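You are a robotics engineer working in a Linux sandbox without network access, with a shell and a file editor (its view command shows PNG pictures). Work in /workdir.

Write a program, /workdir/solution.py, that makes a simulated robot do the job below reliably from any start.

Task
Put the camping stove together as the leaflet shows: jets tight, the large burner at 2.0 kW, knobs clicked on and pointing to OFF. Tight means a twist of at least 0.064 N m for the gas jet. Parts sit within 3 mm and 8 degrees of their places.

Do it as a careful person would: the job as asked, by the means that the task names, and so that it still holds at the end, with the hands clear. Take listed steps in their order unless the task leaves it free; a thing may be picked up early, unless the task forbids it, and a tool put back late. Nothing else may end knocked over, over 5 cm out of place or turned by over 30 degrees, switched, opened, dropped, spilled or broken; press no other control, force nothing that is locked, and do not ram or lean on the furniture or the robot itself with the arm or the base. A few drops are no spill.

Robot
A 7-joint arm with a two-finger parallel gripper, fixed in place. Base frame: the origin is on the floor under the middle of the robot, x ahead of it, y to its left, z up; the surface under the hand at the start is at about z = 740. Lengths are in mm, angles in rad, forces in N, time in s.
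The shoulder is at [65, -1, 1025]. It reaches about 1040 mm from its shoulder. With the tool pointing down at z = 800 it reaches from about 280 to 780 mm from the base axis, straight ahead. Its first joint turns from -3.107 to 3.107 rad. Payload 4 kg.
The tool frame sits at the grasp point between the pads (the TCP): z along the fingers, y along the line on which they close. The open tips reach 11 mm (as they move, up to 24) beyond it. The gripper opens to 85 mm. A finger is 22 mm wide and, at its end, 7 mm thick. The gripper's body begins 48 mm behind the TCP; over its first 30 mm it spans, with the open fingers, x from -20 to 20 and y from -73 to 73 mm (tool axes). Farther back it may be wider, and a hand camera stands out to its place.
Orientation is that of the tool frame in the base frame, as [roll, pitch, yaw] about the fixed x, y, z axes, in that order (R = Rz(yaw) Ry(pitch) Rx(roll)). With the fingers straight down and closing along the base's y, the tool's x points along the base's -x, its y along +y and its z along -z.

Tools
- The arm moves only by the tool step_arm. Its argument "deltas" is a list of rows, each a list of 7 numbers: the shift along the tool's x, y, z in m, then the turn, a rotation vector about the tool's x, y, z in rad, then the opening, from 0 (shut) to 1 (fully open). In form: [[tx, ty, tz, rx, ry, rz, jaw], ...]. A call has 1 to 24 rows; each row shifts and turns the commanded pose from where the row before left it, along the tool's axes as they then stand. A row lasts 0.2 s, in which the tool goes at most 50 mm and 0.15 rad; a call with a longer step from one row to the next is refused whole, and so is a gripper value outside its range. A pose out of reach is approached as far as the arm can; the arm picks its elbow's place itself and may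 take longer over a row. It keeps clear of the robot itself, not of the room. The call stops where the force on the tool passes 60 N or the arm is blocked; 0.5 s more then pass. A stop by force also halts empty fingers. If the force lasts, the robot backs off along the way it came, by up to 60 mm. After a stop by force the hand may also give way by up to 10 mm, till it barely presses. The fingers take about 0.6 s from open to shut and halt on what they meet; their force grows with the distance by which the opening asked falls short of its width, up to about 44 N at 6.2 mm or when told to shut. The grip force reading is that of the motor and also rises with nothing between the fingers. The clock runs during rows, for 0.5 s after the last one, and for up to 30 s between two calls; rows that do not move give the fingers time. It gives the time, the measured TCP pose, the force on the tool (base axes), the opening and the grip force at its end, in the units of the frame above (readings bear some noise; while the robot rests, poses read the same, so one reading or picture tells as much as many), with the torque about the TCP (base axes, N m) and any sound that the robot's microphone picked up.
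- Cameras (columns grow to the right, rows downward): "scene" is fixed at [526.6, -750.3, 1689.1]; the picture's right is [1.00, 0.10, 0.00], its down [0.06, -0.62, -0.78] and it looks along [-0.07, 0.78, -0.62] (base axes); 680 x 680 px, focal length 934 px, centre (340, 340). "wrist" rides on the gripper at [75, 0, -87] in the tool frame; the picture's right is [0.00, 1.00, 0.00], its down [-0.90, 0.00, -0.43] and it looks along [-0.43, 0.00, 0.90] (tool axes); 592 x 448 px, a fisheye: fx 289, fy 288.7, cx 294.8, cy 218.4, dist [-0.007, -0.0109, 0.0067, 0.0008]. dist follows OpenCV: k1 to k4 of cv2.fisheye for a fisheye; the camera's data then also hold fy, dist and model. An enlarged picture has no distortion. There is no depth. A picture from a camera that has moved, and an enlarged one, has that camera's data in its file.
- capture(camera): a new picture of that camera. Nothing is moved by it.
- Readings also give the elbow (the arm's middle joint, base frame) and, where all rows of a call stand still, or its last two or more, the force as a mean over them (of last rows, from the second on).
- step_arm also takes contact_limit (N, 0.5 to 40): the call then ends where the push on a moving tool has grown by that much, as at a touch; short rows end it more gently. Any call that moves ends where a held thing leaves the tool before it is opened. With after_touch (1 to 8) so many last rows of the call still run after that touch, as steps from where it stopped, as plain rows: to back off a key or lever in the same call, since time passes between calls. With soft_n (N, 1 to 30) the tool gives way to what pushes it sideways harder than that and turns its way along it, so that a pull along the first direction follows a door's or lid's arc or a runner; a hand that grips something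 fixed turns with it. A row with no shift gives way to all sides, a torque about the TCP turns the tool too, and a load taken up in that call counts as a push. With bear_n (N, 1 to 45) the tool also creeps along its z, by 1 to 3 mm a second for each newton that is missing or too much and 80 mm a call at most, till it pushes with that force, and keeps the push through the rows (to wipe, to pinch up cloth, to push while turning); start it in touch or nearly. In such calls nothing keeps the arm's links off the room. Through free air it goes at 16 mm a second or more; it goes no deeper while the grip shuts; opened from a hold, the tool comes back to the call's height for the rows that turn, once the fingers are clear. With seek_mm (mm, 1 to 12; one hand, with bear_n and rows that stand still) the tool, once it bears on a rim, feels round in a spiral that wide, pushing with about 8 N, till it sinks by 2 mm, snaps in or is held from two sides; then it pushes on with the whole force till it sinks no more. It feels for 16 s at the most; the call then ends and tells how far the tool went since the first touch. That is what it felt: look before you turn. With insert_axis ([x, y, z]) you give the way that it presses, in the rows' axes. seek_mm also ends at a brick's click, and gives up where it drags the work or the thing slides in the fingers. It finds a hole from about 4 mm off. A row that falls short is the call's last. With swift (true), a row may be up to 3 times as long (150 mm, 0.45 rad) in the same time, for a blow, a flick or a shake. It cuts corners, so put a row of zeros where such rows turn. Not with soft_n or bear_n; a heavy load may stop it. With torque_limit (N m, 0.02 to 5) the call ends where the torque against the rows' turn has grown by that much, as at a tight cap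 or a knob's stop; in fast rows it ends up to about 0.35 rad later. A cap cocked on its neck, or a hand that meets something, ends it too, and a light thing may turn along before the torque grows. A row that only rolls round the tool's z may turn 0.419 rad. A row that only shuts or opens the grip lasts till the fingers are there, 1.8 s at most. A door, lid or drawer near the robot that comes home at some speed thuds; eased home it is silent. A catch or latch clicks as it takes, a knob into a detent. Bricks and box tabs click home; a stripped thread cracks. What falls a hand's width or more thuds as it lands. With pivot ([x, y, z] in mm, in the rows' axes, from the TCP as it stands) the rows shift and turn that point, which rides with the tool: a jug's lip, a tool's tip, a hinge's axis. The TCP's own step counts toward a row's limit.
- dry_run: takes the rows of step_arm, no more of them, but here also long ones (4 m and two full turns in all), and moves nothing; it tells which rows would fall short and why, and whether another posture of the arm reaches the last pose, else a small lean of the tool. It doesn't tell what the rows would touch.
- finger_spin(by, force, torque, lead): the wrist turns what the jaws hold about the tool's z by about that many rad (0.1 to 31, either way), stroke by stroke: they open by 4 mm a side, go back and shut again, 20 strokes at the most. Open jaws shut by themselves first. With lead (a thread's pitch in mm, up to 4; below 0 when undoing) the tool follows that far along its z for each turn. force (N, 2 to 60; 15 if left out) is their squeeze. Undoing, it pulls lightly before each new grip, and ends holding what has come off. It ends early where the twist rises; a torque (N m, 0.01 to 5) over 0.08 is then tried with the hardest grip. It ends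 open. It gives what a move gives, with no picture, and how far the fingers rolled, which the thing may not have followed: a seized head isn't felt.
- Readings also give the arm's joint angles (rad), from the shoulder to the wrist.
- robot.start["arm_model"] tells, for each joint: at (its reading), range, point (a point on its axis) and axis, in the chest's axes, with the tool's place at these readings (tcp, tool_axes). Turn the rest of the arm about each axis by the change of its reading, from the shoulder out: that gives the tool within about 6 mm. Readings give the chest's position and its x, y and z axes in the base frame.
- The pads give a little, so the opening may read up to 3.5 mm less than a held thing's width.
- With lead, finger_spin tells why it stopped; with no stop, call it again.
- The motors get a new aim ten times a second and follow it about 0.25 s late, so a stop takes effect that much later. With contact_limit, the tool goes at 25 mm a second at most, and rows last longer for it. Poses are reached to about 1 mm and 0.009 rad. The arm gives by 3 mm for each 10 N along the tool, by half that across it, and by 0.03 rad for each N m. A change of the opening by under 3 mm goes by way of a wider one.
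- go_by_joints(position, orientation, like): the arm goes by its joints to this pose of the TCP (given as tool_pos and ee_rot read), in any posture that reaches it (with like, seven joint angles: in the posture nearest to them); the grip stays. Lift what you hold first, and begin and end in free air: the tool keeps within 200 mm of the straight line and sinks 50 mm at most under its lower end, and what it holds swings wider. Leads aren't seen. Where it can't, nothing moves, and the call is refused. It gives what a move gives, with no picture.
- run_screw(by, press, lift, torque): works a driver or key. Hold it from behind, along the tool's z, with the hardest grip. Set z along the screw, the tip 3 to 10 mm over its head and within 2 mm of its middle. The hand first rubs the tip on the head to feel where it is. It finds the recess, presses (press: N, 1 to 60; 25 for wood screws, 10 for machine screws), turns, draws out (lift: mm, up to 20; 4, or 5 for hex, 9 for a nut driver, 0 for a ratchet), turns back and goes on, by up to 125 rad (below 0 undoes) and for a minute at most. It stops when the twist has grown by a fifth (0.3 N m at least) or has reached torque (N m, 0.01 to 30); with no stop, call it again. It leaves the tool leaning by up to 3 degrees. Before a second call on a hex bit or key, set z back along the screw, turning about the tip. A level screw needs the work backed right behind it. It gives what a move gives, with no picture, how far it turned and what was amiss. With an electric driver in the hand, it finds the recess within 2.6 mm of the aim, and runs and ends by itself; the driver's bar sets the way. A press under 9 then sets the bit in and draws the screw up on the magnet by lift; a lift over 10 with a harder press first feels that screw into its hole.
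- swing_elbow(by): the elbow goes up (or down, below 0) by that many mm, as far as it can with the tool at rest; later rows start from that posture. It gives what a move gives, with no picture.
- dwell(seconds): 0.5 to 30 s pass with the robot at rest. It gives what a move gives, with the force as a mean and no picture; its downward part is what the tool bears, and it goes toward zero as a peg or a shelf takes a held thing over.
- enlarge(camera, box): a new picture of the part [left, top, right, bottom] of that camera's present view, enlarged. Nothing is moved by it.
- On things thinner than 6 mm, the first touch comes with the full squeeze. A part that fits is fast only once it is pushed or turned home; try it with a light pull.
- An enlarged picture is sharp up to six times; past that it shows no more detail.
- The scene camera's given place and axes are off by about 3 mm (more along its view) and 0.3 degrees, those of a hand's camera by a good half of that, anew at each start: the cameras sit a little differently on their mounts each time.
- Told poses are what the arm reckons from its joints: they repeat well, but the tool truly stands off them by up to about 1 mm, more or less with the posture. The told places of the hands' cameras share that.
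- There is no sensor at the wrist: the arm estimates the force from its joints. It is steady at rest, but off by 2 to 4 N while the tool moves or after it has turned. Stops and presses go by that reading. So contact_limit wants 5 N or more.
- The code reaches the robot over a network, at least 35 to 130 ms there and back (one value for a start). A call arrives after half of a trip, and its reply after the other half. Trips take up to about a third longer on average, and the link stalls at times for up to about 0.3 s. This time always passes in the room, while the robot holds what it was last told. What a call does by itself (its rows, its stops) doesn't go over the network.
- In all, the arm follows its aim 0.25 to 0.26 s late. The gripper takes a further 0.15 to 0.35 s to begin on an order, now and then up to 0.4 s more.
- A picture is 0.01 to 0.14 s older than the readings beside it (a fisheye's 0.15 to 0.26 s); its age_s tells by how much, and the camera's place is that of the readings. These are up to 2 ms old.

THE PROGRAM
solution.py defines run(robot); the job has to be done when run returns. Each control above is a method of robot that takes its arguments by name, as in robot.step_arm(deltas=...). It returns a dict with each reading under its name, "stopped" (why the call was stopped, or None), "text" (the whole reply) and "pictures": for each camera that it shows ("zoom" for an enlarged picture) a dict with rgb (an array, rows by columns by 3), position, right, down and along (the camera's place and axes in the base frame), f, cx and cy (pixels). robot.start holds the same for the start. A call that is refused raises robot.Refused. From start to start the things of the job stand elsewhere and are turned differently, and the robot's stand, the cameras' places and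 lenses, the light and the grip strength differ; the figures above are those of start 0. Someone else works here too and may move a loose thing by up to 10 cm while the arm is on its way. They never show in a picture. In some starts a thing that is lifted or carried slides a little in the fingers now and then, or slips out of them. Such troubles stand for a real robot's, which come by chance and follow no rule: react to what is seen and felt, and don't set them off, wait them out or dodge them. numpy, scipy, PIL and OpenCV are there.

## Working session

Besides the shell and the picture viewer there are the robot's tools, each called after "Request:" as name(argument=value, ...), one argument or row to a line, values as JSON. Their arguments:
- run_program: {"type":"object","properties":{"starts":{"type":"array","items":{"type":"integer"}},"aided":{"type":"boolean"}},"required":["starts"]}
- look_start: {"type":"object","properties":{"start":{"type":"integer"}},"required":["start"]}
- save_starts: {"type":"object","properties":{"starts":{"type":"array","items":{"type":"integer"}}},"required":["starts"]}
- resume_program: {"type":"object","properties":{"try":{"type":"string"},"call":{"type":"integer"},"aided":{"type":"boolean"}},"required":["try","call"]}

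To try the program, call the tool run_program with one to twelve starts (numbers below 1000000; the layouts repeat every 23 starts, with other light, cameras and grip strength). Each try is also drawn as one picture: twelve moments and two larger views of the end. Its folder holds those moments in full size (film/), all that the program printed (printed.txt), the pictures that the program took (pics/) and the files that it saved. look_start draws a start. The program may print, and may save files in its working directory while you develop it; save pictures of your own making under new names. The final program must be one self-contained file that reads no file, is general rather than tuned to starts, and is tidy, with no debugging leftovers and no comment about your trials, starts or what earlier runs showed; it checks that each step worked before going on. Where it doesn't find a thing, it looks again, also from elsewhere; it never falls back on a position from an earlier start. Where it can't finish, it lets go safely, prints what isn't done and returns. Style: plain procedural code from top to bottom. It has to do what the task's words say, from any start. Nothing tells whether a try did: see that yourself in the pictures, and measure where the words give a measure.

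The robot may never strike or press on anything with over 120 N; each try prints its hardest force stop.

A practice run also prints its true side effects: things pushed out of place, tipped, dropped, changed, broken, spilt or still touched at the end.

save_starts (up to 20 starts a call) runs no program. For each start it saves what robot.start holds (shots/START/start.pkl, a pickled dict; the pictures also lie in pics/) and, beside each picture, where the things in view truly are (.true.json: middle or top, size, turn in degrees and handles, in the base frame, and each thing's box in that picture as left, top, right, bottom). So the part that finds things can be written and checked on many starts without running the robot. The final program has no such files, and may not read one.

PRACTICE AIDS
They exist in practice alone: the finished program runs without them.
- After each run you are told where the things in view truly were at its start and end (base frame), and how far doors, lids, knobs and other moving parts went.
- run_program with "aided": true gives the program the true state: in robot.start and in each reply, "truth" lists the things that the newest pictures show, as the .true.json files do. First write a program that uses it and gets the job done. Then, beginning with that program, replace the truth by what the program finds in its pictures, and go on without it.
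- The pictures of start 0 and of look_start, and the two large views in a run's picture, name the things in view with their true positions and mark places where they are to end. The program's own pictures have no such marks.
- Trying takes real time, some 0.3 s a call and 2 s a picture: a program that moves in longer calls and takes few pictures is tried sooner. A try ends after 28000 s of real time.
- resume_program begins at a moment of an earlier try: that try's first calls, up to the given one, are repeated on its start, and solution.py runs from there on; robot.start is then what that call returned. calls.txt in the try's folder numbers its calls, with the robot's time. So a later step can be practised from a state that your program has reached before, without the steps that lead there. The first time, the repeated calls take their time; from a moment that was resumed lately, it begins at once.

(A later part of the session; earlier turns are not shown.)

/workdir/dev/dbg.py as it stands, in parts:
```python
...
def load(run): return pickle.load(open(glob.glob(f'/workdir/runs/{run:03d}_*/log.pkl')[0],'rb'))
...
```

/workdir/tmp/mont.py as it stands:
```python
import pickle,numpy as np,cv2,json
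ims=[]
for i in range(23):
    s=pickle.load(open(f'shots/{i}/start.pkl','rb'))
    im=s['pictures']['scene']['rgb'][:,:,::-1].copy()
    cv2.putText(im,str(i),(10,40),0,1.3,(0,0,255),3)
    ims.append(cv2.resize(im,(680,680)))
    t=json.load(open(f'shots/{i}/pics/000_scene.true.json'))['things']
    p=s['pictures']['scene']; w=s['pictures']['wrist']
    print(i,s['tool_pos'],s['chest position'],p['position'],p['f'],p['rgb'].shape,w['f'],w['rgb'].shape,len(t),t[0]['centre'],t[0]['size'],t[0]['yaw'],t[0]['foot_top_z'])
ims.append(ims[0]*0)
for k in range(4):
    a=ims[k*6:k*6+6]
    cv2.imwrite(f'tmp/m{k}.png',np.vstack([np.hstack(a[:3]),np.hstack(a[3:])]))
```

```bash
cd /workdir && cat dev/p1_model.py dev/p2_vision.py
```

```text
"""Assemble the camping stove in the leaflet's order.

Every part is measured by fitting its edges to pictures of the hand camera: on the
table, in the fingers and on the stove. Lengths are in mm, angles in rad. A pose is a
4 x 4 matrix. A part's frame lies in the middle of its underside, with x toward the
tray's hole, the knob's mark or a bar of the pan support. The stove's frame lies on
its deck between the burners, with x to the right and y to the back.
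"""
import cv2
import numpy as np
from scipy.optimize import least_squares
from scipy.spatial import cKDTree
from scipy.spatial.transform import Rotation

# ------------------------------------------------------------------ the things

TABLE = 740.0
DECK = 54.0  # height of the stove's deck over the table
BODY = (-180.0, -131.0, 180.0, 81.0)  # outline of the stove
BURNER_X = 88.0
SPINDLE_Y = -99.0
IGNITER_Y = 36.0
FOOT = 46.67  # the grommets stand this far from a burner, in x and in y
PITCH = 0.8  # of a jet's thread

# An edge shows all round, only on the side toward the camera, or only away from it.
ALL, NEAR, FAR = 0, 1, -1

# width: where it is gripped. hold: height of the finger tips on it. seat: height of
# its underside over the deck. entry: how far it slides on. rims: (radius, z, side).
PARTS = {
    'jet': dict(radius=7, height=14, width=13.8, hold=3.5, seat=6, entry=9,
                rims=[(6.9, 14, ALL), (6.76, 2.1, NEAR)]),
    'tray': dict(radius=55, height=18, width=33, hold=5, seat=0, entry=38,
                 rims=[(55.5, 7, ALL), (53.3, 7, ALL), (49.4, 1.8, ALL),
                       (17.35, 18, ALL), (13.9, 18, ALL), (12.8, 16.5, ALL)]),
    'tube': dict(radius=12, height=26, width=23.7, hold=14.5, seat=6, entry=14,
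                 rims=[(11.63, 26, ALL), (9.18, 26, ALL), (8.15, 25, ALL), (12, 0.2, NEAR)]),
    'large crown': dict(radius=27, height=16, width=53.6, hold=3, seat=26, entry=12,
                        rims=[(27, 16, ALL), (15.73, 16, ALL), (14.55, 14.75, ALL), (8.2, 9.9, ALL), (26.95, 6.2, NEAR)]),
    'small crown': dict(radius=20, height=16, width=39.7, hold=3, seat=26, entry=12,
                        rims=[(20, 16, ALL), (15.73, 16, ALL), (14.55, 14.75, ALL), (8.2, 9.9, ALL), (19.9, 6.2, NEAR)]),
    'large cap': dict(radius=28, height=16, width=55.4, hold=3, seat=36, entry=6,
                      rims=[(26, 16, ALL), (27.95, 14, ALL), (27.95, 6, NEAR)]),
    'small cap': dict(radius=21, height=16, width=41.5, hold=3, seat=36, entry=6,
                      rims=[(18.96, 16, ALL), (20.95, 14, ALL), (20.95, 6, NEAR)]),
    'support': dict(radius=69, height=70, width=5, hold=56, seat=0, entry=8,
                    rims=[(68, 24, FAR), (68, 20, NEAR), (64.1, 23, NEAR), (64.1, 20, FAR)]),
    'knob': dict(radius=17, height=20, width=33.5, hold=3.5, seat=2, entry=13,
                 rims=[(15, 20, ALL), (17, 17.9, ALL), (17.05, 0.1, NEAR)]),
}
BAR = (68.5, 2.55, 58.2)  # a support's bar: half length, half width, height of its underside
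HOLE = (36.2, 7.5, 1.5)  # the tray's hole for the igniter: x, radius, height
MARK = (1.5, 14.0, 1.4)  # the knob's mark: from x, to x, half width
GROMMET = [(8.45, 8.0, FAR), (6.2, 8.0, ALL), (8.55, 0.2, NEAR)]
BOSS = [(11.2, 6.0, ALL), (11.9, 4.8, ALL)]
SPINDLE = [(8.85, 1.5, ALL), (2.05, 14.0, ALL)]

state = {}


class Trouble(Exception):
    """A step did not work."""


# ------------------------------------------------------------------ geometry

def wrap(angle):
    return (angle + np.pi) % (2 * np.pi) - np.pi


def turned(rotvec):
    return Rotation.from_rotvec(rotvec).as_matrix()


def rotvec_of(rotation):
    return Rotation.from_matrix(rotation).as_rotvec()


def pose_of(position, rotation=np.eye(3)):
    pose = np.eye(4)
    pose[:3, :3], pose[:3, 3] = rotation, position
    return pose


def upright(x, y, z, yaw=0.0):
    c, s = np.cos(yaw), np.sin(yaw)
    return np.array([[c, -s, 0, x], [s, c, 0, y], [0, 0, 1, z], [0, 0, 0, 1.0]])


def raised(pose, height):
    return upright(0, 0, height) @ pose


def apply(pose, points):
    return np.asarray(points, float) @ pose[:3, :3].T + pose[:3, 3]


def between(frame, pose):
    """The pose as seen from the frame."""
    return np.linalg.solve(frame, pose)


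def yaw_of(pose):
    """Heading of the x axis, whatever the lean about y."""
    y = pose[:3, 1] * np.sign(pose[2, 2])
    return np.arctan2(-y[0], y[1])


def tilt_of(pose):
    return np.arccos(np.clip(pose[2, 2], -1, 1))


def grid(*axes):
    return np.stack(np.meshgrid(*axes, indexing='ij'), -1).reshape(-1, len(axes)).astype(float)


# ------------------------------------------------------------------ edge models
# One row for each sample of an edge: point, tangent, outward direction, side.

def ring(radius, z, side=ALL, x=0.0, y=0.0):
    angle = np.linspace(0, 2 * np.pi, int(np.clip(5 * radius, 24, 80)), endpoint=False)
    c, s, o = np.cos(angle), np.sin(angle), 0 * angle
    return np.stack([x + radius * c, y + radius * s, z + o, -s, c, o, c, s, o, side + o], 1)


def strip(start, end, half_width, z, side, count):
    """The two long edges of a strip along x."""
    return np.array([[x, sign * half_width, z, 1, 0, 0, 0, sign, 0, side]
                     for sign in (-1, 1) for x in np.linspace(start, end, count)])


def placed_edges(edges, pose):
    turn = pose[:3, :3].T
    return np.hstack([apply(pose, edges[:, :3]), edges[:, 3:6] @ turn, edges[:, 6:9] @ turn, edges[:, 9:]])


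def round_edges(kind):
    return np.vstack([ring(*rim) for rim in PARTS[kind]['rims']])


def key_edges(kind):
    """The edges that tell how a part is turned; None for a plain round part."""
    if kind == 'tray':
        return ring(HOLE[1], HOLE[2], x=HOLE[0])
    if kind == 'knob':
        return strip(*MARK, PARTS[kind]['height'], ALL, 14)
    if kind == 'support':
        arm = np.vstack([strip(10, BAR[0] - 6, BAR[1], z, side, 14)
                         for z, side in ((PARTS[kind]['height'], FAR), (BAR[2], NEAR))])
        return np.vstack([placed_edges(arm, upright(0, 0, 0, k * np.pi / 2)) for k in range(4)])
    return None


def part_edges(kind):
    keys = key_edges(kind)
    return round_edges(kind) if keys is None else np.vstack([round_edges(kind), keys])


def grommets():
    return [(side * BURNER_X + x, y) for side in (-1, 1) for x in (-FOOT, FOOT) for y in (-FOOT, FOOT)]


def stove_edges():
    """The stove's grommets, and those bosses and spindles that are still bare."""
    covered = {(kind, side) for kind, side, _ in state['fitted']}
    edges = [ring(radius, z, side, x, y) for x, y in grommets() for radius, z, side in GROMMET]
    for side in (-1, 1):
        if ('tray', side) not in covered:
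            edges += [ring(*rim, x=side * BURNER_X) for rim in BOSS]
        if ('knob', side) not in covered:
            edges += [ring(*rim, x=side * BURNER_X, y=SPINDLE_Y) for rim in SPINDLE]
    return np.vstack(edges)


# ------------------------------------------------------------------ the hand's shape

def tip_reach(opening):
    """How far the finger tips stand beyond the TCP; they swing on 57 mm links."""
    return np.sqrt(57.15 ** 2 - (opening / 2 - 5.2) ** 2) - 32.65


def finger_sections(opening):
    """Cross sections of a finger from its tip back: half width, inner y, outer y, z."""
    y, z = opening / 2, tip_reach(opening)
    return np.array([(11, y, y + 8, z), (11, y, y + 14, z - 8), (12, y, y + 17, z - 36),
                     (17, y - 2, min(y + 42, 73), z - 52), (20, 0, 73, -50)])


def hand_hulls(opening):
    """Convex pieces, in the tool frame, that cover the gripper."""
    sections = finger_sections(opening)
    hulls = [grid((-22, 22), (-73, 73), (-70, -45))]
    for sign in (-1, 1):
        corners = [grid((-x, x), (sign * inner, sign * outer), [z]) for x, inner, outer, z in sections]
        hulls += [np.vstack(pair) for pair in zip(corners, corners[1:])]
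    return hulls


# ------------------------------------------------------------------ pictures

def project(picture, points):
    """Pixel coordinates of points of the base frame."""
    camera = picture['camera']
    x, y, z = np.moveaxis((points - camera[:3, 3]) @ camera[:3, :3], -1, 0)
    if picture.get('model') == 'fisheye':
        off_axis = np.hypot(x, y) + 1e-9
        angle = np.arctan2(off_axis, z)
        scale = angle * np.polyval([*picture['dist'][::-1], 1], angle ** 2) / off_axis
    else:
        scale = 1 / np.maximum(z, 1.0)
    return np.stack([picture['cx'] - 0.5 + picture['f'] * x * scale,
                     picture['cy'] - 0.5 + picture.get('fy', picture['f']) * y * scale], -1)


def sample(image, pixels):
    """The image's values at these pixels, zero outside it."""
    height, width = image.shape[:2]
    u, v = np.moveaxis(np.rint(pixels).astype(int), -1, 0)
    values = image[np.clip(v, 0, height - 1), np.clip(u, 0, width - 1)]
    values[(u < 0) | (v < 0) | (u >= width) | (v >= height)] = 0
    return values


def with_camera(picture):
    axes = np.stack([picture['right'], picture['down'], picture['along']], 1)
    return dict(picture, camera=pose_of(picture['position'], axes), free=np.ones(picture['rgb'].shape[:2], np.uint8))


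def remount(picture, mount):
    """Correct a hand picture for the way in which the camera sits on its mount."""
    picture['camera'] = picture['tool'] @ mount @ picture['told']


def blank_out(picture, points):
    """Leave out of use whatever lies behind the convex body with these corners."""
    hull = cv2.convexHull(np.clip(project(picture, points), -2e4, 2e4).astype(np.int32))
    cv2.fillConvexPoly(picture['free'], hull, 0)
    cv2.polylines(picture['free'], [hull], True, 0, max(3, int(picture['f'] / 100)))


def hand_picture(raw, tool, opening):
    picture = with_camera(raw)
    picture.update(tool=tool, told=between(tool, picture['camera']))
    remount(picture, state['mount'])
    for hull in hand_hulls(opening):
        blank_out(picture, apply(tool, hull))
    return picture


def find_edges(picture):
    """Add the picture's edges to it: as a field of directions and as sub-pixel points."""
    if 'field' in picture:
        return
    soft = cv2.GaussianBlur(np.sqrt(picture['rgb'].astype(np.float32) + 10), (0, 0), 1.4)
    gy, gx = np.gradient(soft, axis=(0, 1))
    c, s = (gx * gx - gy * gy).sum(2), 2 * (gx * gy).sum(2)
    strength, angle = np.sqrt(np.hypot(c, s)), np.arctan2(s, c) / 2
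    normal = np.dstack([np.cos(angle), np.sin(angle)])
    pixels = np.dstack(np.indices(angle.shape, np.float32)[::-1])
    ahead, behind = (cv2.remap(strength, pixels + k * normal, None, cv2.INTER_LINEAR) for k in (1, -1))
    free = picture['free'] > 0
    grain = max(np.percentile(strength, 35), 0.008)
    shading = np.sqrt(np.square(np.gradient(cv2.GaussianBlur(soft, (0, 0), 5), axis=(0, 1))).sum((0, 3)))
    weight = free * (strength >= ahead) * (strength > behind) * np.clip((strength - shading) / grain / 3 - 0.6, 0, 1)
    direction = np.dstack([np.cos(2 * angle), np.sin(2 * angle)])
    on = weight > 0.15
    shift = 0.5 * (behind - ahead)[on] / (behind + ahead - 2 * strength)[on]
    picture['field'] = (direction * weight[..., None]).astype(np.float32)
    picture['points'] = pixels[on] + shift[:, None] * normal[on]
    picture['directions'] = direction[on]


def visible_edges(picture, edges, pose):
    """Which samples of the model show, with their pixels, normals and doubled directions."""
    world = placed_edges(edges, pose)
    pixels = project(picture, world[:, :3])
    facing = ((picture['camera'][:3, 3] - world[:, :3]) * world[:, 6:9]).sum(1)
    shown = np.flatnonzero((facing * world[:, 9] >= 0) & (sample(picture['free'], pixels) > 0))
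    along = project(picture, world[shown, :3] + 0.1 * world[shown, 3:6]) - pixels[shown]
    angle = np.arctan2(along[:, 0], -along[:, 1])
    normals, directions = (np.stack([np.cos(k * angle), np.sin(k * angle)], 1) for k in (1, 2))
    return shown, pixels[shown], normals, directions


def pixels_per_mm(picture, pose):
    return picture['f'] / np.linalg.norm(pose[:3, 3] - picture['camera'][:3, 3])


def match_edges(picture, edges, pose, within):
    """Pair model samples with picture edges up to `within` mm off. Also tells how many show."""
    shown, pixels, normals, directions = visible_edges(picture, edges, pose)
    limit = max(1.6, within * pixels_per_mm(picture, pose))
    tree = cKDTree(np.hstack([picture['points'], 1.2 * limit * picture['directions']]), balanced_tree=False)
    distance, nearest = tree.query(np.hstack([pixels, 1.2 * limit * directions]), distance_upper_bound=limit)
    hit = np.isfinite(distance)
    return (edges[shown[hit], :3], picture['points'][nearest[hit]], normals[hit]), len(shown)


def misfit(picture, pairs, pose):
    """Distances of paired edges, in units of their scatter."""
    points, found, normals = pairs
    scatter = np.hypot(0.6, 0.12 * pixels_per_mm(picture, pose))
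    return ((project(picture, apply(pose, points)) - found) * normals).sum(1) / scatter


def varied(pose, frame, changes):
    """The pose after each of these shifts and turns, which are given in the frame."""
    moves = np.tile(np.eye(4), (len(changes), 1, 1))
    moves[:, :3, :3], moves[:, :3, 3] = turned(changes[:, 3:]), changes[:, :3]
    return frame @ moves @ between(frame, pose)


def search(pictures, edges, guess, frame, spread):
    """Coarse to fine random search for the change of pose that lays the model on edges."""
    random = np.random.default_rng(0)
    changes = random.normal(size=(1500, 6)) * spread
    blur, best = max(0.3, 0.22 * max(spread[:3])), np.zeros(6)
    for level in range(7):
        poses = varied(guess, frame, changes)
        score = -0.004 * ((changes / np.maximum(spread, 1e-9)) ** 2).sum(1)
        for picture in pictures:
            shown, _, _, directions = visible_edges(picture, edges, varied(guess, frame, best[None])[0])
            sigma = max(1.2, blur * pixels_per_mm(picture, guess))
            field = cv2.GaussianBlur(picture['field'], (0, 0), sigma) * 2.5 * sigma
            points = edges[shown, :3] @ poses[:, :3, :3].transpose(0, 2, 1) + poses[:, None, :3, 3]
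            agreement = (sample(field, project(picture, points)) * directions).sum(2)
            score += np.clip(agreement, -0.2, 1).sum(1) / max(len(shown), 30) / len(pictures)
        elite = changes[np.argsort(-score)[:30]]
        best, blur = elite[0], max(0.15, 0.62 * blur)
        jitter = random.normal(size=(600, 6)) * spread * 0.3 * 0.66 ** level
        changes = np.vstack([elite, np.repeat(elite, 20, 0) + jitter])
    return best


def fit(pictures, edges, guess, spread, frame=None):
    """Fit an edge model near a guess, which may be off by about `spread` (three shifts and
    three turns, in the frame). Gives the pose and the share of its edges that were found."""
    frame = guess if frame is None else frame
    spread = np.array(spread, float)
    for picture in pictures:
        find_edges(picture)
    values = search(pictures, edges, guess, frame, spread) / np.maximum(spread, 1e-9)

    def pose_at(values):
        return varied(guess, frame, (values * spread)[None])[0]

    def residuals(values, pairs):
        pose = pose_at(values)
        return np.concatenate([misfit(*each, pose) for each in zip(pictures, pairs)] + [values / 2] * 16)

    for within in (0.6, 0.4, 0.3):
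        pairs = [match_edges(picture, edges, pose_at(values), within)[0] for picture in pictures]
        values = least_squares(residuals, values, args=(pairs,), loss='soft_l1', max_nfev=15).x
    matches = [match_edges(picture, edges, pose_at(values), 0.3) for picture in pictures]
    return pose_at(values), sum(len(pairs[0]) for pairs, _ in matches) / max(30, sum(n for _, n in matches))


def best_yaw(picture, kind, pose):
    """Turn a part about its axis till its key edges lie on edges of the picture."""
    field = cv2.GaussianBlur(picture['field'], (0, 0), max(1.5, 0.5 * pixels_per_mm(picture, pose)))
    keys, poses = key_edges(kind), [pose @ upright(0, 0, 0, yaw) for yaw in np.radians(np.arange(0, 360, 1.5))]
    scores = []
    for candidate in poses:
        _, pixels, _, directions = visible_edges(picture, keys, candidate)
        scores.append((sample(field, pixels) * directions).sum())
    return poses[int(np.argmax(scores))]
```

```bash
cd /workdir && cat dev/p3_motion.py dev/logwrap.py dev/dbg.py dev/mont.py
```

```text
# ------------------------------------------------------------------ moving the arm

def read(reply):
    """Keep a reply's readings. The commanded pose stays within the arm's accuracy of them."""
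    tool = pose_of(reply['tool_pos'], Rotation.from_euler('xyz', reply['ee_rot']).as_matrix())
    aim = state.get('aim', tool)
    shift = np.clip(aim[:3, 3] - tool[:3, 3], -0.7, 0.7)
    turn = np.clip(rotvec_of(aim[:3, :3] @ tool[:3, :3].T), -0.006, 0.006)
    state.update(tool=tool, aim=pose_of(tool[:3, 3] + shift, turned(turn) @ tool[:3, :3]),
                 opening=reply['opening'], roll=reply['joint angles'][6])
    return reply


def begin(robot):
    start = robot.start
    read(start)
    joints = np.array(start['arm_model']['point'])
    state.update(robot=robot, jaw=85.0, mount=np.eye(4), fitted=[], loose=[], held=None,
                 shoulder=start['chest position'] + np.array([*joints[0, :2], joints[1, 2]]),
                 arm=np.linalg.norm(joints[3] - joints[1]) + np.linalg.norm(joints[5] - joints[3]),
                 hand=np.linalg.norm(start['arm_model']['tcp'] - joints[5]))
    state['scene'] = with_camera(start['pictures']['scene'])
    state['lens'] = with_camera(start['pictures']['wrist'])
    state['lens']['camera'] = between(state['tool'], state['lens']['camera'])


def hand_pose(position, heading, lean=0.0):
    """Fingers down, the camera's side toward the heading, the tips swung that way by the lean."""
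    return upright(*position, heading) @ np.diag([1.0, -1, -1, 1]) @ pose_of((0, 0, 0), turned([0, lean, 0]))


def bearing(position):
    return np.arctan2(position[1] - state['shoulder'][1], position[0] - state['shoulder'][0])


def outward(angle):
    return np.array([np.cos(angle), np.sin(angle), 0])


def wrist_of(pose):
    return pose[:3, 3] - state['hand'] * pose[:3, 2]


def spare_reach(pose):
    return state['arm'] - np.linalg.norm(wrist_of(pose) - state['shoulder'])


def roll_of(pose):
    """About where the last joint stands in this pose."""
    return wrap(yaw_of(pose) - bearing(wrist_of(pose)))


def within_reach(pose, spare=2.0):
    """The pose, drawn toward the shoulder as far as the arm needs."""
    pose = pose.copy()
    for _ in range(12):
        pose[:3, 3] -= max(0.0, spare - spare_reach(pose)) * outward(bearing(wrist_of(pose)))
    return pose


def follow(poses, **options):
    """Go through these poses, one row each."""
    for first in range(0, len(poses), 24):
        rows = []
        for pose in poses[first:first + 24]:
            step = between(state['aim'], pose)
            rows.append([*(step[:3, 3] / 1000).tolist(), *rotvec_of(step[:3, :3]).tolist(), float(state['jaw'] / 85)])
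            state['aim'] = pose
        reply = read(state['robot'].step_arm(deltas=rows, **options))
        if reply['stopped']:
            break
    return reply


def rest(rows=1, **options):
    return follow([state['aim']] * rows, **options)


def set_jaw(opening):
    state['jaw'] = min(opening, 85.0)
    return rest()


def straight(start, goal, step):
    shift, turn = goal[:3, 3] - start[:3, 3], rotvec_of(goal[:3, :3] @ start[:3, :3].T)
    count = int(max(np.linalg.norm(shift) / step, np.linalg.norm(turn) / 0.1)) + 1
    return [pose_of(start[:3, 3] + share * shift, turned(share * turn) @ start[:3, :3])
            for share in np.arange(1, count + 1) / count]


def go(poses):
    """Follow a way through free air and come to rest at its end."""
    goal = poses[-1]
    for _ in range(3):
        reply = follow(poses + [goal])
        if reply['stopped']:
            raise Trouble('the arm was ' + reply['stopped'])
        error = between(goal, state['tool'])
        if np.linalg.norm(error[:3, 3]) < 1.3 and np.linalg.norm(rotvec_of(error[:3, :3])) < 0.012:
            return
        poses = straight(state['aim'], goal, 15)
    if np.linalg.norm(error[:3, 3]) > 4:
        raise Trouble('the arm fell short of its aim')


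def go_straight(goal, step=20):
    go(straight(state['aim'], goal, step))


def feel_to(goal, limit=8.0, step=2.5):
    """Go straight and slowly; tells whether a touch ended the move."""
    return bool(follow(straight(state['aim'], goal, step), contact_limit=limit)['stopped'])


def travel(goal):
    """Rise over all things, swing round the shoulder on the inner one of both radii, and sink."""
    def polar(pose):
        position, heading = pose[:3, 3], yaw_of(pose)
        return np.array([np.linalg.norm((position - state['shoulder'])[:2]), bearing(position), position[2],
                         wrap(heading - bearing(position)), np.arcsin(pose[:3, 2] @ outward(heading))])

    def pose_at(radius, angle, z, roll, lean):
        x, y, _ = state['shoulder'] + radius * outward(angle)
        return within_reach(hand_pose((x, y, z), angle + roll, lean))

    start, end = polar(state['aim']), polar(goal)
    start[3] = state['roll'] + wrap(start[3] - state['roll'])
    hanging = 25 + (PARTS[state['held']]['hold'] + 5 if state['held'] else 0)
    tops = [TABLE + DECK + 38] + [TABLE + DECK + pose[2, 3] + PARTS[kind]['height'] for kind, _, pose in state['fitted']]
    up, over = start.copy(), end.copy()
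    up[2], over[2] = np.maximum([start[2], end[2]], max(tops) + 12 + hanging)
    inner, outer = (up, over) if up[0] < over[0] else (over, up)
    corner = inner + (outer - inner) * [0.1, 0.8, 0.5, 0.7, 0.3]
    poses, stops = [], [start, up, corner, over, end]
    for a, b in zip(stops, stops[1:]):
        d = b - a
        length = np.linalg.norm([d[0], d[1] * max(a[0], b[0]), d[2]])
        count = int(np.ceil(max(length / (28 if state['held'] else 38), np.hypot(d[1] + d[3], d[4]) / 0.12)))
        poses += [pose_at(*(a + d * k / count)) for k in range(1, count + 1)]
    way = [state['aim']]
    for pose in poses[:-1] + [goal]:
        step = between(way[-1], pose)
        is_long = np.linalg.norm(step[:3, 3]) > 45 or np.linalg.norm(rotvec_of(step[:3, :3])) > 0.135
        way += straight(way[-1], pose, 30) if is_long else [pose]
    go(way[1:])


# ------------------------------------------------------------------ looking with the hand

def look(point, radius):
    """An enlarged hand picture of the ball of this radius round the point."""
    lens = state['lens']
    local = apply(np.linalg.inv(state['tool']), point)
    half = np.clip(lens['f'] * np.arctan(radius / np.linalg.norm(local - lens['camera'][:3, 3])), 50, 190)
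    height, width = lens['rgb'].shape[:2]
    u, v = np.clip(project(lens, local), half, [width - half, height - half])
    reply = state['robot'].enlarge(camera='wrist', box=[float(k) for k in (u - half, v - half, u + half, v + half)])
    return hand_picture(reply['pictures']['zoom'], state['tool'], state['opening'])


def look_at_part(kind, pose, margin=10):
    return look(apply(pose, (0, 0, PARTS[kind]['height'] * 0.7)), PARTS[kind]['radius'] + margin)


def look_around():
    return hand_picture(state['robot'].capture(camera='wrist')['pictures']['wrist'], state['tool'], state['opening'])


def viewpoint(point, distance, roll=0.0):
    """A pose whose camera is this far over the point, or as nearly over it as the arm reaches."""
    for lean in np.arange(0, 1.0, 0.05):
        pose = hand_pose((0, 0, 0), bearing(point) + roll, lean)
        slant = max(0.0, lean - 0.55)
        eye = point + distance * (np.array([0, 0, np.cos(slant)]) - np.sin(slant) * outward(bearing(point) + roll))
        pose[:3, 3] = eye - apply(pose, state['lens']['camera'][:3, 3])
        if spare_reach(pose) > 15:
            break
    return within_reach(pose)




# ---- development logging
import pickle as _pk, time as _tm
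_LOG=[]
_hp=hand_picture
def hand_picture(raw,tool,opening):
    p=_hp(raw,tool,opening);p['n']=len(_LOG)
    _LOG.append(dict(raw={k:(cv2.imencode('.png',v)[1] if k=='rgb' else v) for k,v in raw.items()},tool=tool,opening=opening,tag=state.get('tag'),mount=state['mount'],fits=[],stove=state.get('stove'),fitted=list(state['fitted'])))
    return p
def _d(T): return '%.2f %.2f %.2f yaw %.1f tilt %.1f'%(*T[:3,3],np.degrees(yaw_of(T)),np.degrees(tilt_of(T)))
_fit=fit
def fit(pictures,edges,guess,spread,frame=None):
    import sys
    T,q=_fit(pictures,edges,guess,spread,frame)
    if 'n' in pictures[-1]:
        _LOG[pictures[-1]['n']]['fits'].append(dict(pics=[p['n'] for p in pictures],free=[np.packbits(p['free']) for p in pictures],edges=edges,guess=guess,spread=spread,frame=frame,T=T,q=q,who=sys._getframe(1).f_code.co_name))
    print('      fit',sys._getframe(1).f_code.co_name,[p.get('n') for p in pictures],_d(T),'d',np.round(T[:3,3]-guess[:3,3],1),'q %.2f'%q)
    return T,q
_read=read
_STD={'text','clock','tool_pos','ee_rot','wrist_force','ft_torque','opening','gripper_force','joint angles','elbow',"joints allow a turn about the tool's z of",'chest position','chest axes','truth','pictures','mean force'}
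def read(r):
    x=[l[:150] for l in r['text'].split('\n') if l.split(':')[0] not in _STD]
    x=[l.split(': the force on the tool changed')[0] for l in x]
    if x: print('      t',r['clock'],r['tool_pos'],'F',r['wrist_force'],'o',r['opening'],x)
    if 'truth' in r: state['truth']=r['truth']
    return _read(r)
_run=run
def run(robot):
    t=_tm.time()
    try: _run(robot)
    finally:
        _pk.dump(_LOG,open('log.pkl','wb'));print('real time',round(_tm.time()-t));print(' '*2500)
import sys,pickle,time,glob,json,os
sys.path.insert(0,'/workdir/dev')
from mont import mont
for f in sorted(glob.glob('/workdir/dev/p[0-9]_*.py')): exec(compile(open(f).read(),f,'exec'))
np.set_printoptions(suppress=True,precision=2,linewidth=170)
state.update(fitted=[],mount=np.eye(4))
def draw(pic,edges,pose,label=''):
    im=pic['rgb'][:,:,::-1].copy();im=(255*(im/255)**.7).astype(np.uint8);im[pic['free']==0,0]=120
    sh,px,_,_=visible_edges(pic,edges,pose);find_edges(pic)
    (P,F,N),_=match_edges(pic,edges,pose,.3)
    for u,v in px: cv2.circle(im,(int(round(u)),int(round(v))),2,(0,0,255),-1)
    if len(P):
        for u,v in project(pic,apply(pose,P)): cv2.circle(im,(int(round(u)),int(round(v))),2,(0,255,0),-1)
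    cv2.putText(im,label,(5,25),0,.9,(255,255,0),2)
    return im
def desc(T): return '%s yaw %.1f tilt %.1f'%(T[:3,3],np.degrees(yaw_of(T)),np.degrees(tilt_of(T)))
def load(run): return pickle.load(open(glob.glob(f'/workdir/runs/{run:03d}_*/log.pkl')[0],'rb'))
def getpic(l,mount=None):
    state['mount']=l['mount'] if mount is None else mount
    return hand_picture(dict(l['raw'],rgb=cv2.imdecode(l['raw']['rgb'],1)),l['tool'],l['opening'])
import sys,cv2,numpy as np
def mont(ims,cols,out,w=None):
    if w: ims=[cv2.resize(a,(w,int(a.shape[0]*w/a.shape[1])),interpolation=cv2.INTER_AREA) for a in ims]
    H=max(a.shape[0] for a in ims);W=max(a.shape[1] for a in ims)
    rows=(len(ims)+cols-1)//cols;M=np.zeros((rows*H,cols*W,3),np.uint8)
    for i,a in enumerate(ims): M[i//cols*H:i//cols*H+a.shape[0],i%cols*W:i%cols*W+a.shape[1]]=a
    cv2.imwrite(out,M)
if __name__=='__main__':
    ims=[]
    for f in sys.argv[3:]:
        a=cv2.imread(f);cv2.putText(a,f.split('/')[-1][:-4],(5,20),0,.7,(0,0,255),2);ims.append(a)
    mont(ims,int(sys.argv[1]),'/workdir/tmp/a.png',int(sys.argv[2]))
```

```bash
cd /workdir && ls shots/0 shots/0/pics && python3 -c "
import json
t=json.load(open('shots/0/pics/'+[f for f in __import__('os').listdir('shots/0/pics') if 'scene' in f and 'true' in f][0]))
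print(json.dumps(t)[:3500])
" && cat tmp/t4.py && nproc && python3 dev/mont.py 4 480 $(for i in 0 2 7 9 11 12 21 22; do ls shots/$i/pics/*scene.png; done)
```

```text
shots/0:
pics
start.pkl

shots/0/pics:
000_scene.json
000_scene.png
000_scene.true.json
000_wrist.json
000_wrist.png
000_wrist.true.json
{"time_s": 0.0, "things": [{"name": "stove body", "centre": [390.0, 450.0, 786.0], "size": [360.0, 232.0, 92.0], "yaw": -44.0, "tilt": 0, "foot_top_z": [740.0, 832.0], "box": [207, 239, 446, 412]}, {"name": "drip tray", "centre": [74.0, 555.0, 749.0], "size": [108.0, 108.0, 18.0], "yaw": -12.0, "tilt": 0, "foot_top_z": [740.0, 758.0], "box": [124, 260, 187, 297]}, {"name": "mixing tube", "centre": [-86.0, 620.0, 753.0], "size": [23.0, 23.0, 26.0], "yaw": -157.0, "tilt": 0, "foot_top_z": [740.0, 766.0], "box": [71, 240, 86, 259]}, {"name": "large burner crown", "centre": [543.0, 12.0, 748.0], "size": [52.0, 52.0, 16.0], "yaw": 48.0, "tilt": 0, "foot_top_z": [740.0, 756.0], "box": [389, 522, 432, 561]}, {"name": "large burner cap", "centre": [-45.0, 757.0, 748.0], "size": [56.0, 56.0, 16.0], "yaw": -75.0, "tilt": 0, "foot_top_z": [740.0, 756.0], "box": [106, 203, 136, 222]}, {"name": "pan support", "centre": [210.0, 681.0, 775.0], "size": [133.0, 133.0, 70.0], "yaw": -25.0, "tilt": 0, "foot_top_z": [740.0, 810.0], "box": [204, 195, 282, 263]}, {"name": "drip tray", "centre": [468.0, 161.0, 749.0], "size": [108.0, 108.0, 18.0], "yaw": -137.0, "tilt": 0, "foot_top_z": [740.0, 758.0], "box": [322, 428, 400, 485]}, {"name": "mixing tube", "centre": [172.0, 443.0, 753.0], "size": [23.0, 23.0, 26.0], "yaw": -9.0, "tilt": 0, "foot_top_z": [740.0, 766.0], "box": [189, 306, 205, 327]}, {"name": "small burner crown", "centre": [76.0, 731.0, 748.0], "size": [39.0, 39.0, 16.0], "yaw":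 161.0, "tilt": 0, "foot_top_z": [740.0, 756.0], "box": [169, 215, 191, 232]}, {"name": "small burner cap", "centre": [735.0, 132.0, 748.0], "size": [42.0, 42.0, 16.0], "yaw": -120.0, "tilt": 0, "foot_top_z": [740.0, 756.0], "box": [540, 470, 572, 497]}, {"name": "pan support", "centre": [690.0, 292.0, 775.0], "size": [133.0, 133.0, 70.0], "yaw": -118.0, "tilt": 0, "foot_top_z": [740.0, 810.0], "box": [472, 341, 568, 438]}, {"name": "gas jet", "centre": [281.0, 285.0, 747.0], "size": [14.0, 14.0, 14.0], "yaw": -87.0, "tilt": 0, "foot_top_z": [740.0, 754.0], "box": [240, 382, 249, 394]}, {"name": "control knob", "centre": [197.0, 369.0, 750.0], "size": [34.0, 34.0, 20.0], "yaw": 116.0, "tilt": 0, "foot_top_z": [740.0, 760.0], "box": [191, 336, 213, 359]}, {"name": "gas jet", "centre": [310.0, 227.0, 747.0], "size": [14.0, 14.0, 14.0], "yaw": -103.0, "tilt": 0, "foot_top_z": [740.0, 754.0], "box": [253, 409, 263, 422]}, {"name": "control knob", "centre": [350.0, 262.0, 750.0], "size": [34.0, 34.0, 20.0], "yaw": -118.0, "tilt": 0, "foot_top_z": [740.0, 760.0], "box": [276, 387, 300, 411]}]}
exec(open('dev/dbg.py').read())
L=load(9);P7=[getpic(l) for l in L[:8]]
P0=[hand_picture(c,pose_of(c['p'],c['R']),85) for c in pickle.load(open('runs/006_start0/log.pkl','rb'))[2:15]]
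for P,st in ((P7,L[0]['stove']),(P0,upright(401.1,461.1,794,-.772))):
  Ts=[fit([p],stove_edges(),st,[2,2,2,0,0,.005])[0] for p in P];F=[p['f'] for p in P]
  x=np.zeros(13);sp=np.array([2,2,2,.004,.004,.004,5,5,5,.002,.002,.05,.01])
  def setup(x):
    for p,f in zip(P,F): remount(p,pose_of(x[:3]*sp[:3],turned(x[3:6]*sp[3:6])));p['f']=f*(1+x[12]*.01)
    return varied(st,st,(x[6:12]*sp[6:12])[None])[0]
  for it in range(3):
    M=[match_edges(p,stove_edges(),T,.4)[0] for p,T in zip(P,Ts)]
    def res(x):
        T=setup(x)
        return np.concatenate([misfit(p,m,T) for p,m in zip(P,M)]+[x])
    x=least_squares(res,x,loss='soft_l1').x;T=setup(x);Ts=[T]*len(P)
  print(x[:3]*2,x[3:6]*4,desc(T),'f%',x[12],np.median(abs(res(x))),len(res(x)))
# colours
def kind_of(n): k=n.replace('burner ','');return k if k in PARTS else k.split()[-1]
C={}
for i in range(23):
    s=pickle.load(open(f'shots/{i}/start.pkl','rb'));t=json.load(open(f'shots/{i}/pics/000_scene.true.json'))['things']
    p=hand_picture(s['pictures']['wrist'],pose_of(s['tool_pos'],Rotation.from_euler('xyz',s['ee_rot']).as_matrix()),85)
    lg=np.log(cv2.GaussianBlur(p['rgb'].astype(np.float32),(0,0),.8)+4);f=np.dstack([lg.mean(2),lg[...,2]-lg[...,0],lg[...,1]-lg[...,0]])
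    st=upright(*t[0]['centre'][:2],740,np.radians(t[0]['yaw']))
    def get(P):
        u=project(p,P);ok=(sample(p['free'],u)>0)&(np.linalg.norm(u-[295,218],axis=1)<250);return sample(f,u)[ok]
    w=get(apply(st,np.vstack([grid(np.arange(-500,500,10),np.arange(-270,-150,10),[0]),grid(np.r_[-500:-250:10,250:500:10],np.arange(-150,100,10),[0])])));wood=np.median(w,0)
    C.setdefault('woodabs',[]).append(wood[None]);C.setdefault('wood',[]).append(w-wood)
    C.setdefault('stove',[]).append(get(apply(st,grid(np.arange(-170,170,10),np.arange(-100,80,10),[54])))-wood)
    for o in t[1:15]:
        k=kind_of(o['name']);r=dict(tube=10.4,support=66,jet=3).get(k,PARTS[k]['radius']*.65)
        C.setdefault(k,[]).append(get(ring(r,740+dict(support=22,tray=2).get(k,PARTS[k]['height']),0,*o['centre'][:2])[:,:3])-wood)
for k,v in C.items(): print(k,np.percentile(np.vstack(v),[3,15,50,85,97],axis=0).T.round(2).tolist().__repr__().replace(' ','')[:0],*np.percentile(np.vstack(v),[3,15,50,85,97],axis=0).T)
2
```

View /workdir/tmp/a.png

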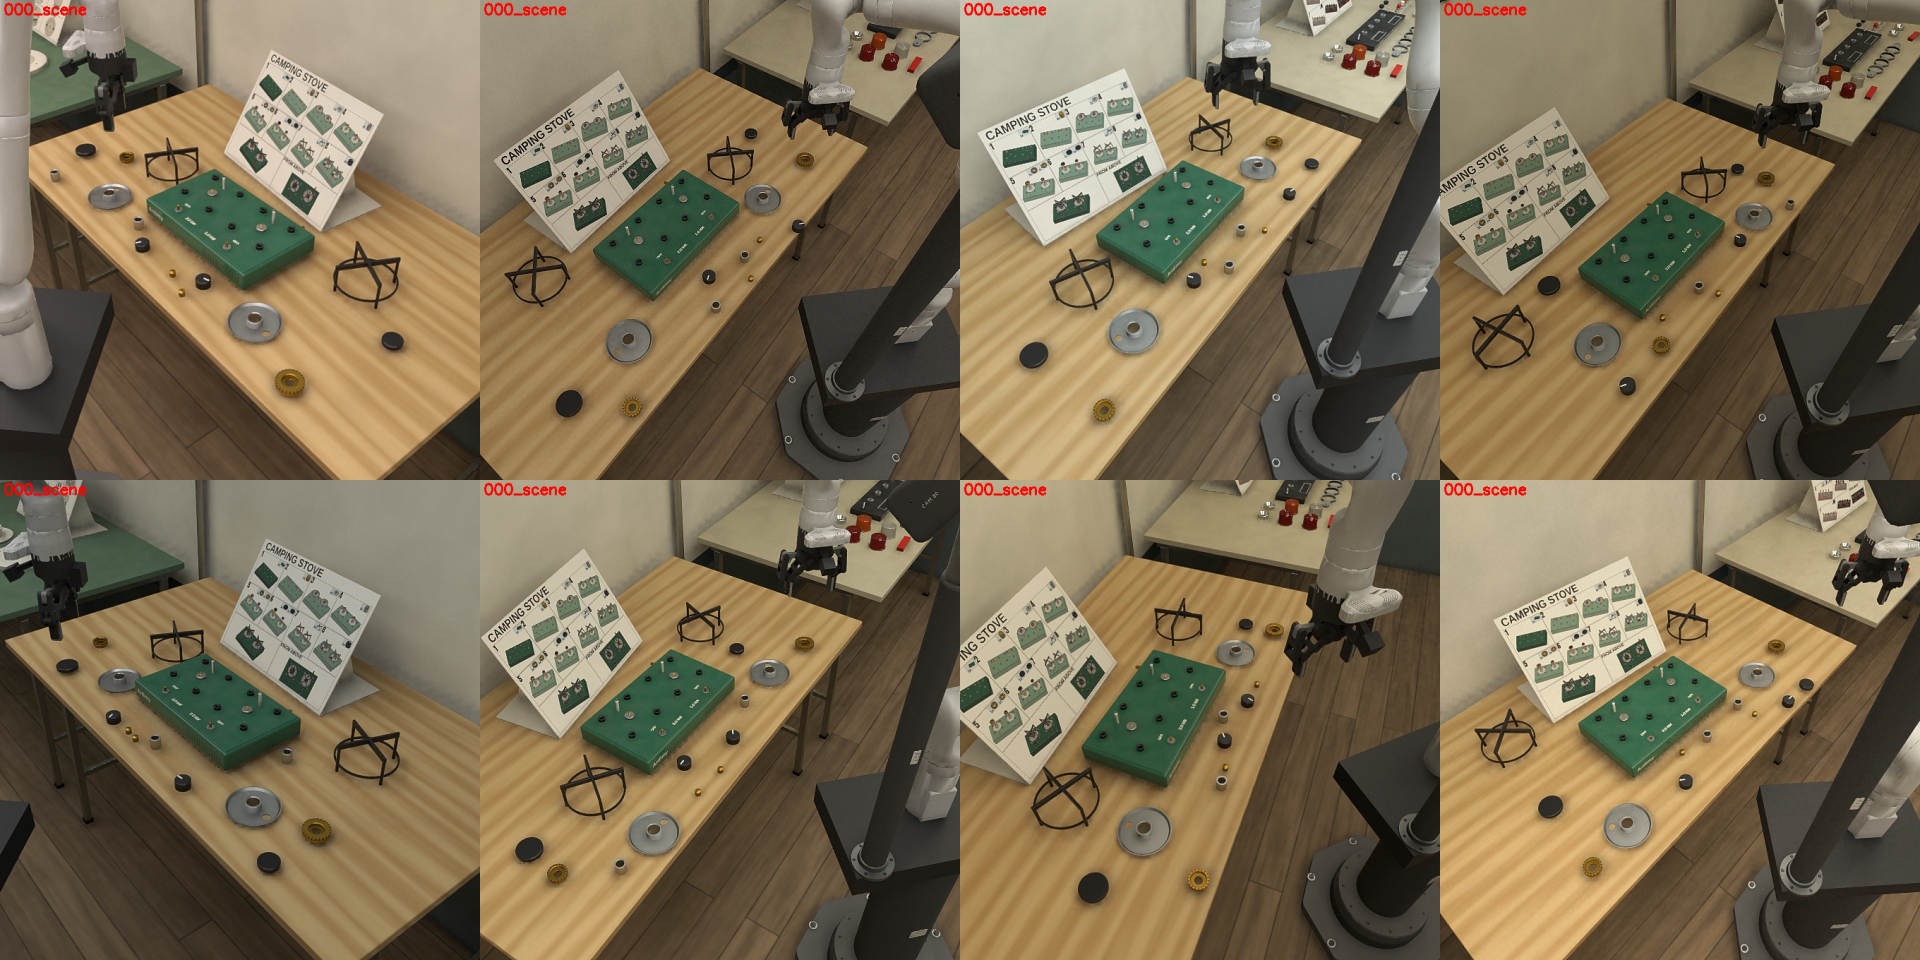

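```bash
cd /workdir && python3 dev/mont.py 3 592 $(for i in 0 2 9 11 21 22; do ls shots/$i/pics/*wrist.png; done); sed -n '/^def run/,/development logging/p' solution.py
```

```text
def run(robot):
    begin(robot)
    T=robot.start['truth']
    st=upright(*T[0]['centre'][:2],794,np.radians(T[0]['yaw']))@upright(0,16,0)
    state['stove']=st
    for x,y,z,roll,lean in [(0,-20,110,1.9,0),(-40,-60,100,0,.5),(40,-60,100,0,-.15),(0,-20,110,-1.9,0),(88,-30,70,-1,0.2),(-88,-30,70,1,0.2),(-88,-110,50,0,0),(88,-110,50,2,0)]:
        p=apply(st,(x,y,z));travel(hand_pose(p,bearing(p)+roll,lean));state['tag']='stove'
        look(apply(st,(x,y/2 if y>-100 else -99,0)),110 if z>80 else 70 if z>60 else 30)
    seen=set()
    for o in sorted(T[1:15],key=lambda o:bearing(o['centre'])):
        k=o['name'].replace('burner ','');k=k if k in PARTS else k.split()[-1]
        if k in seen: continue
        seen.add(k);c=np.array([*o['centre'][:2],740.]);top=c+[0,0,PARTS[k]['height']]
        travel(viewpoint(top,170));state['tag']='wide';look_around();state['tag']=(k,c);look_at_part(k,upright(*c))
        for roll,lean in ((-1.3,0),(0,-.15),(1.3,0)):
            if k=='large cap': roll*=.5;lean=.25
            travel(within_reach(hand_pose(top+[0,0,45]-10*outward(bearing(c)+roll),bearing(c)+roll,lean),8));look_at_part(k,upright(*c),5)


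# ---- development logging
def run(robot):
    t=_tm.time()
    try: _run(robot)
    finally:
        _pk.dump(_LOG,open('log.pkl','wb'));print('real time',round(_tm.time()-t));print(' '*2500)
```

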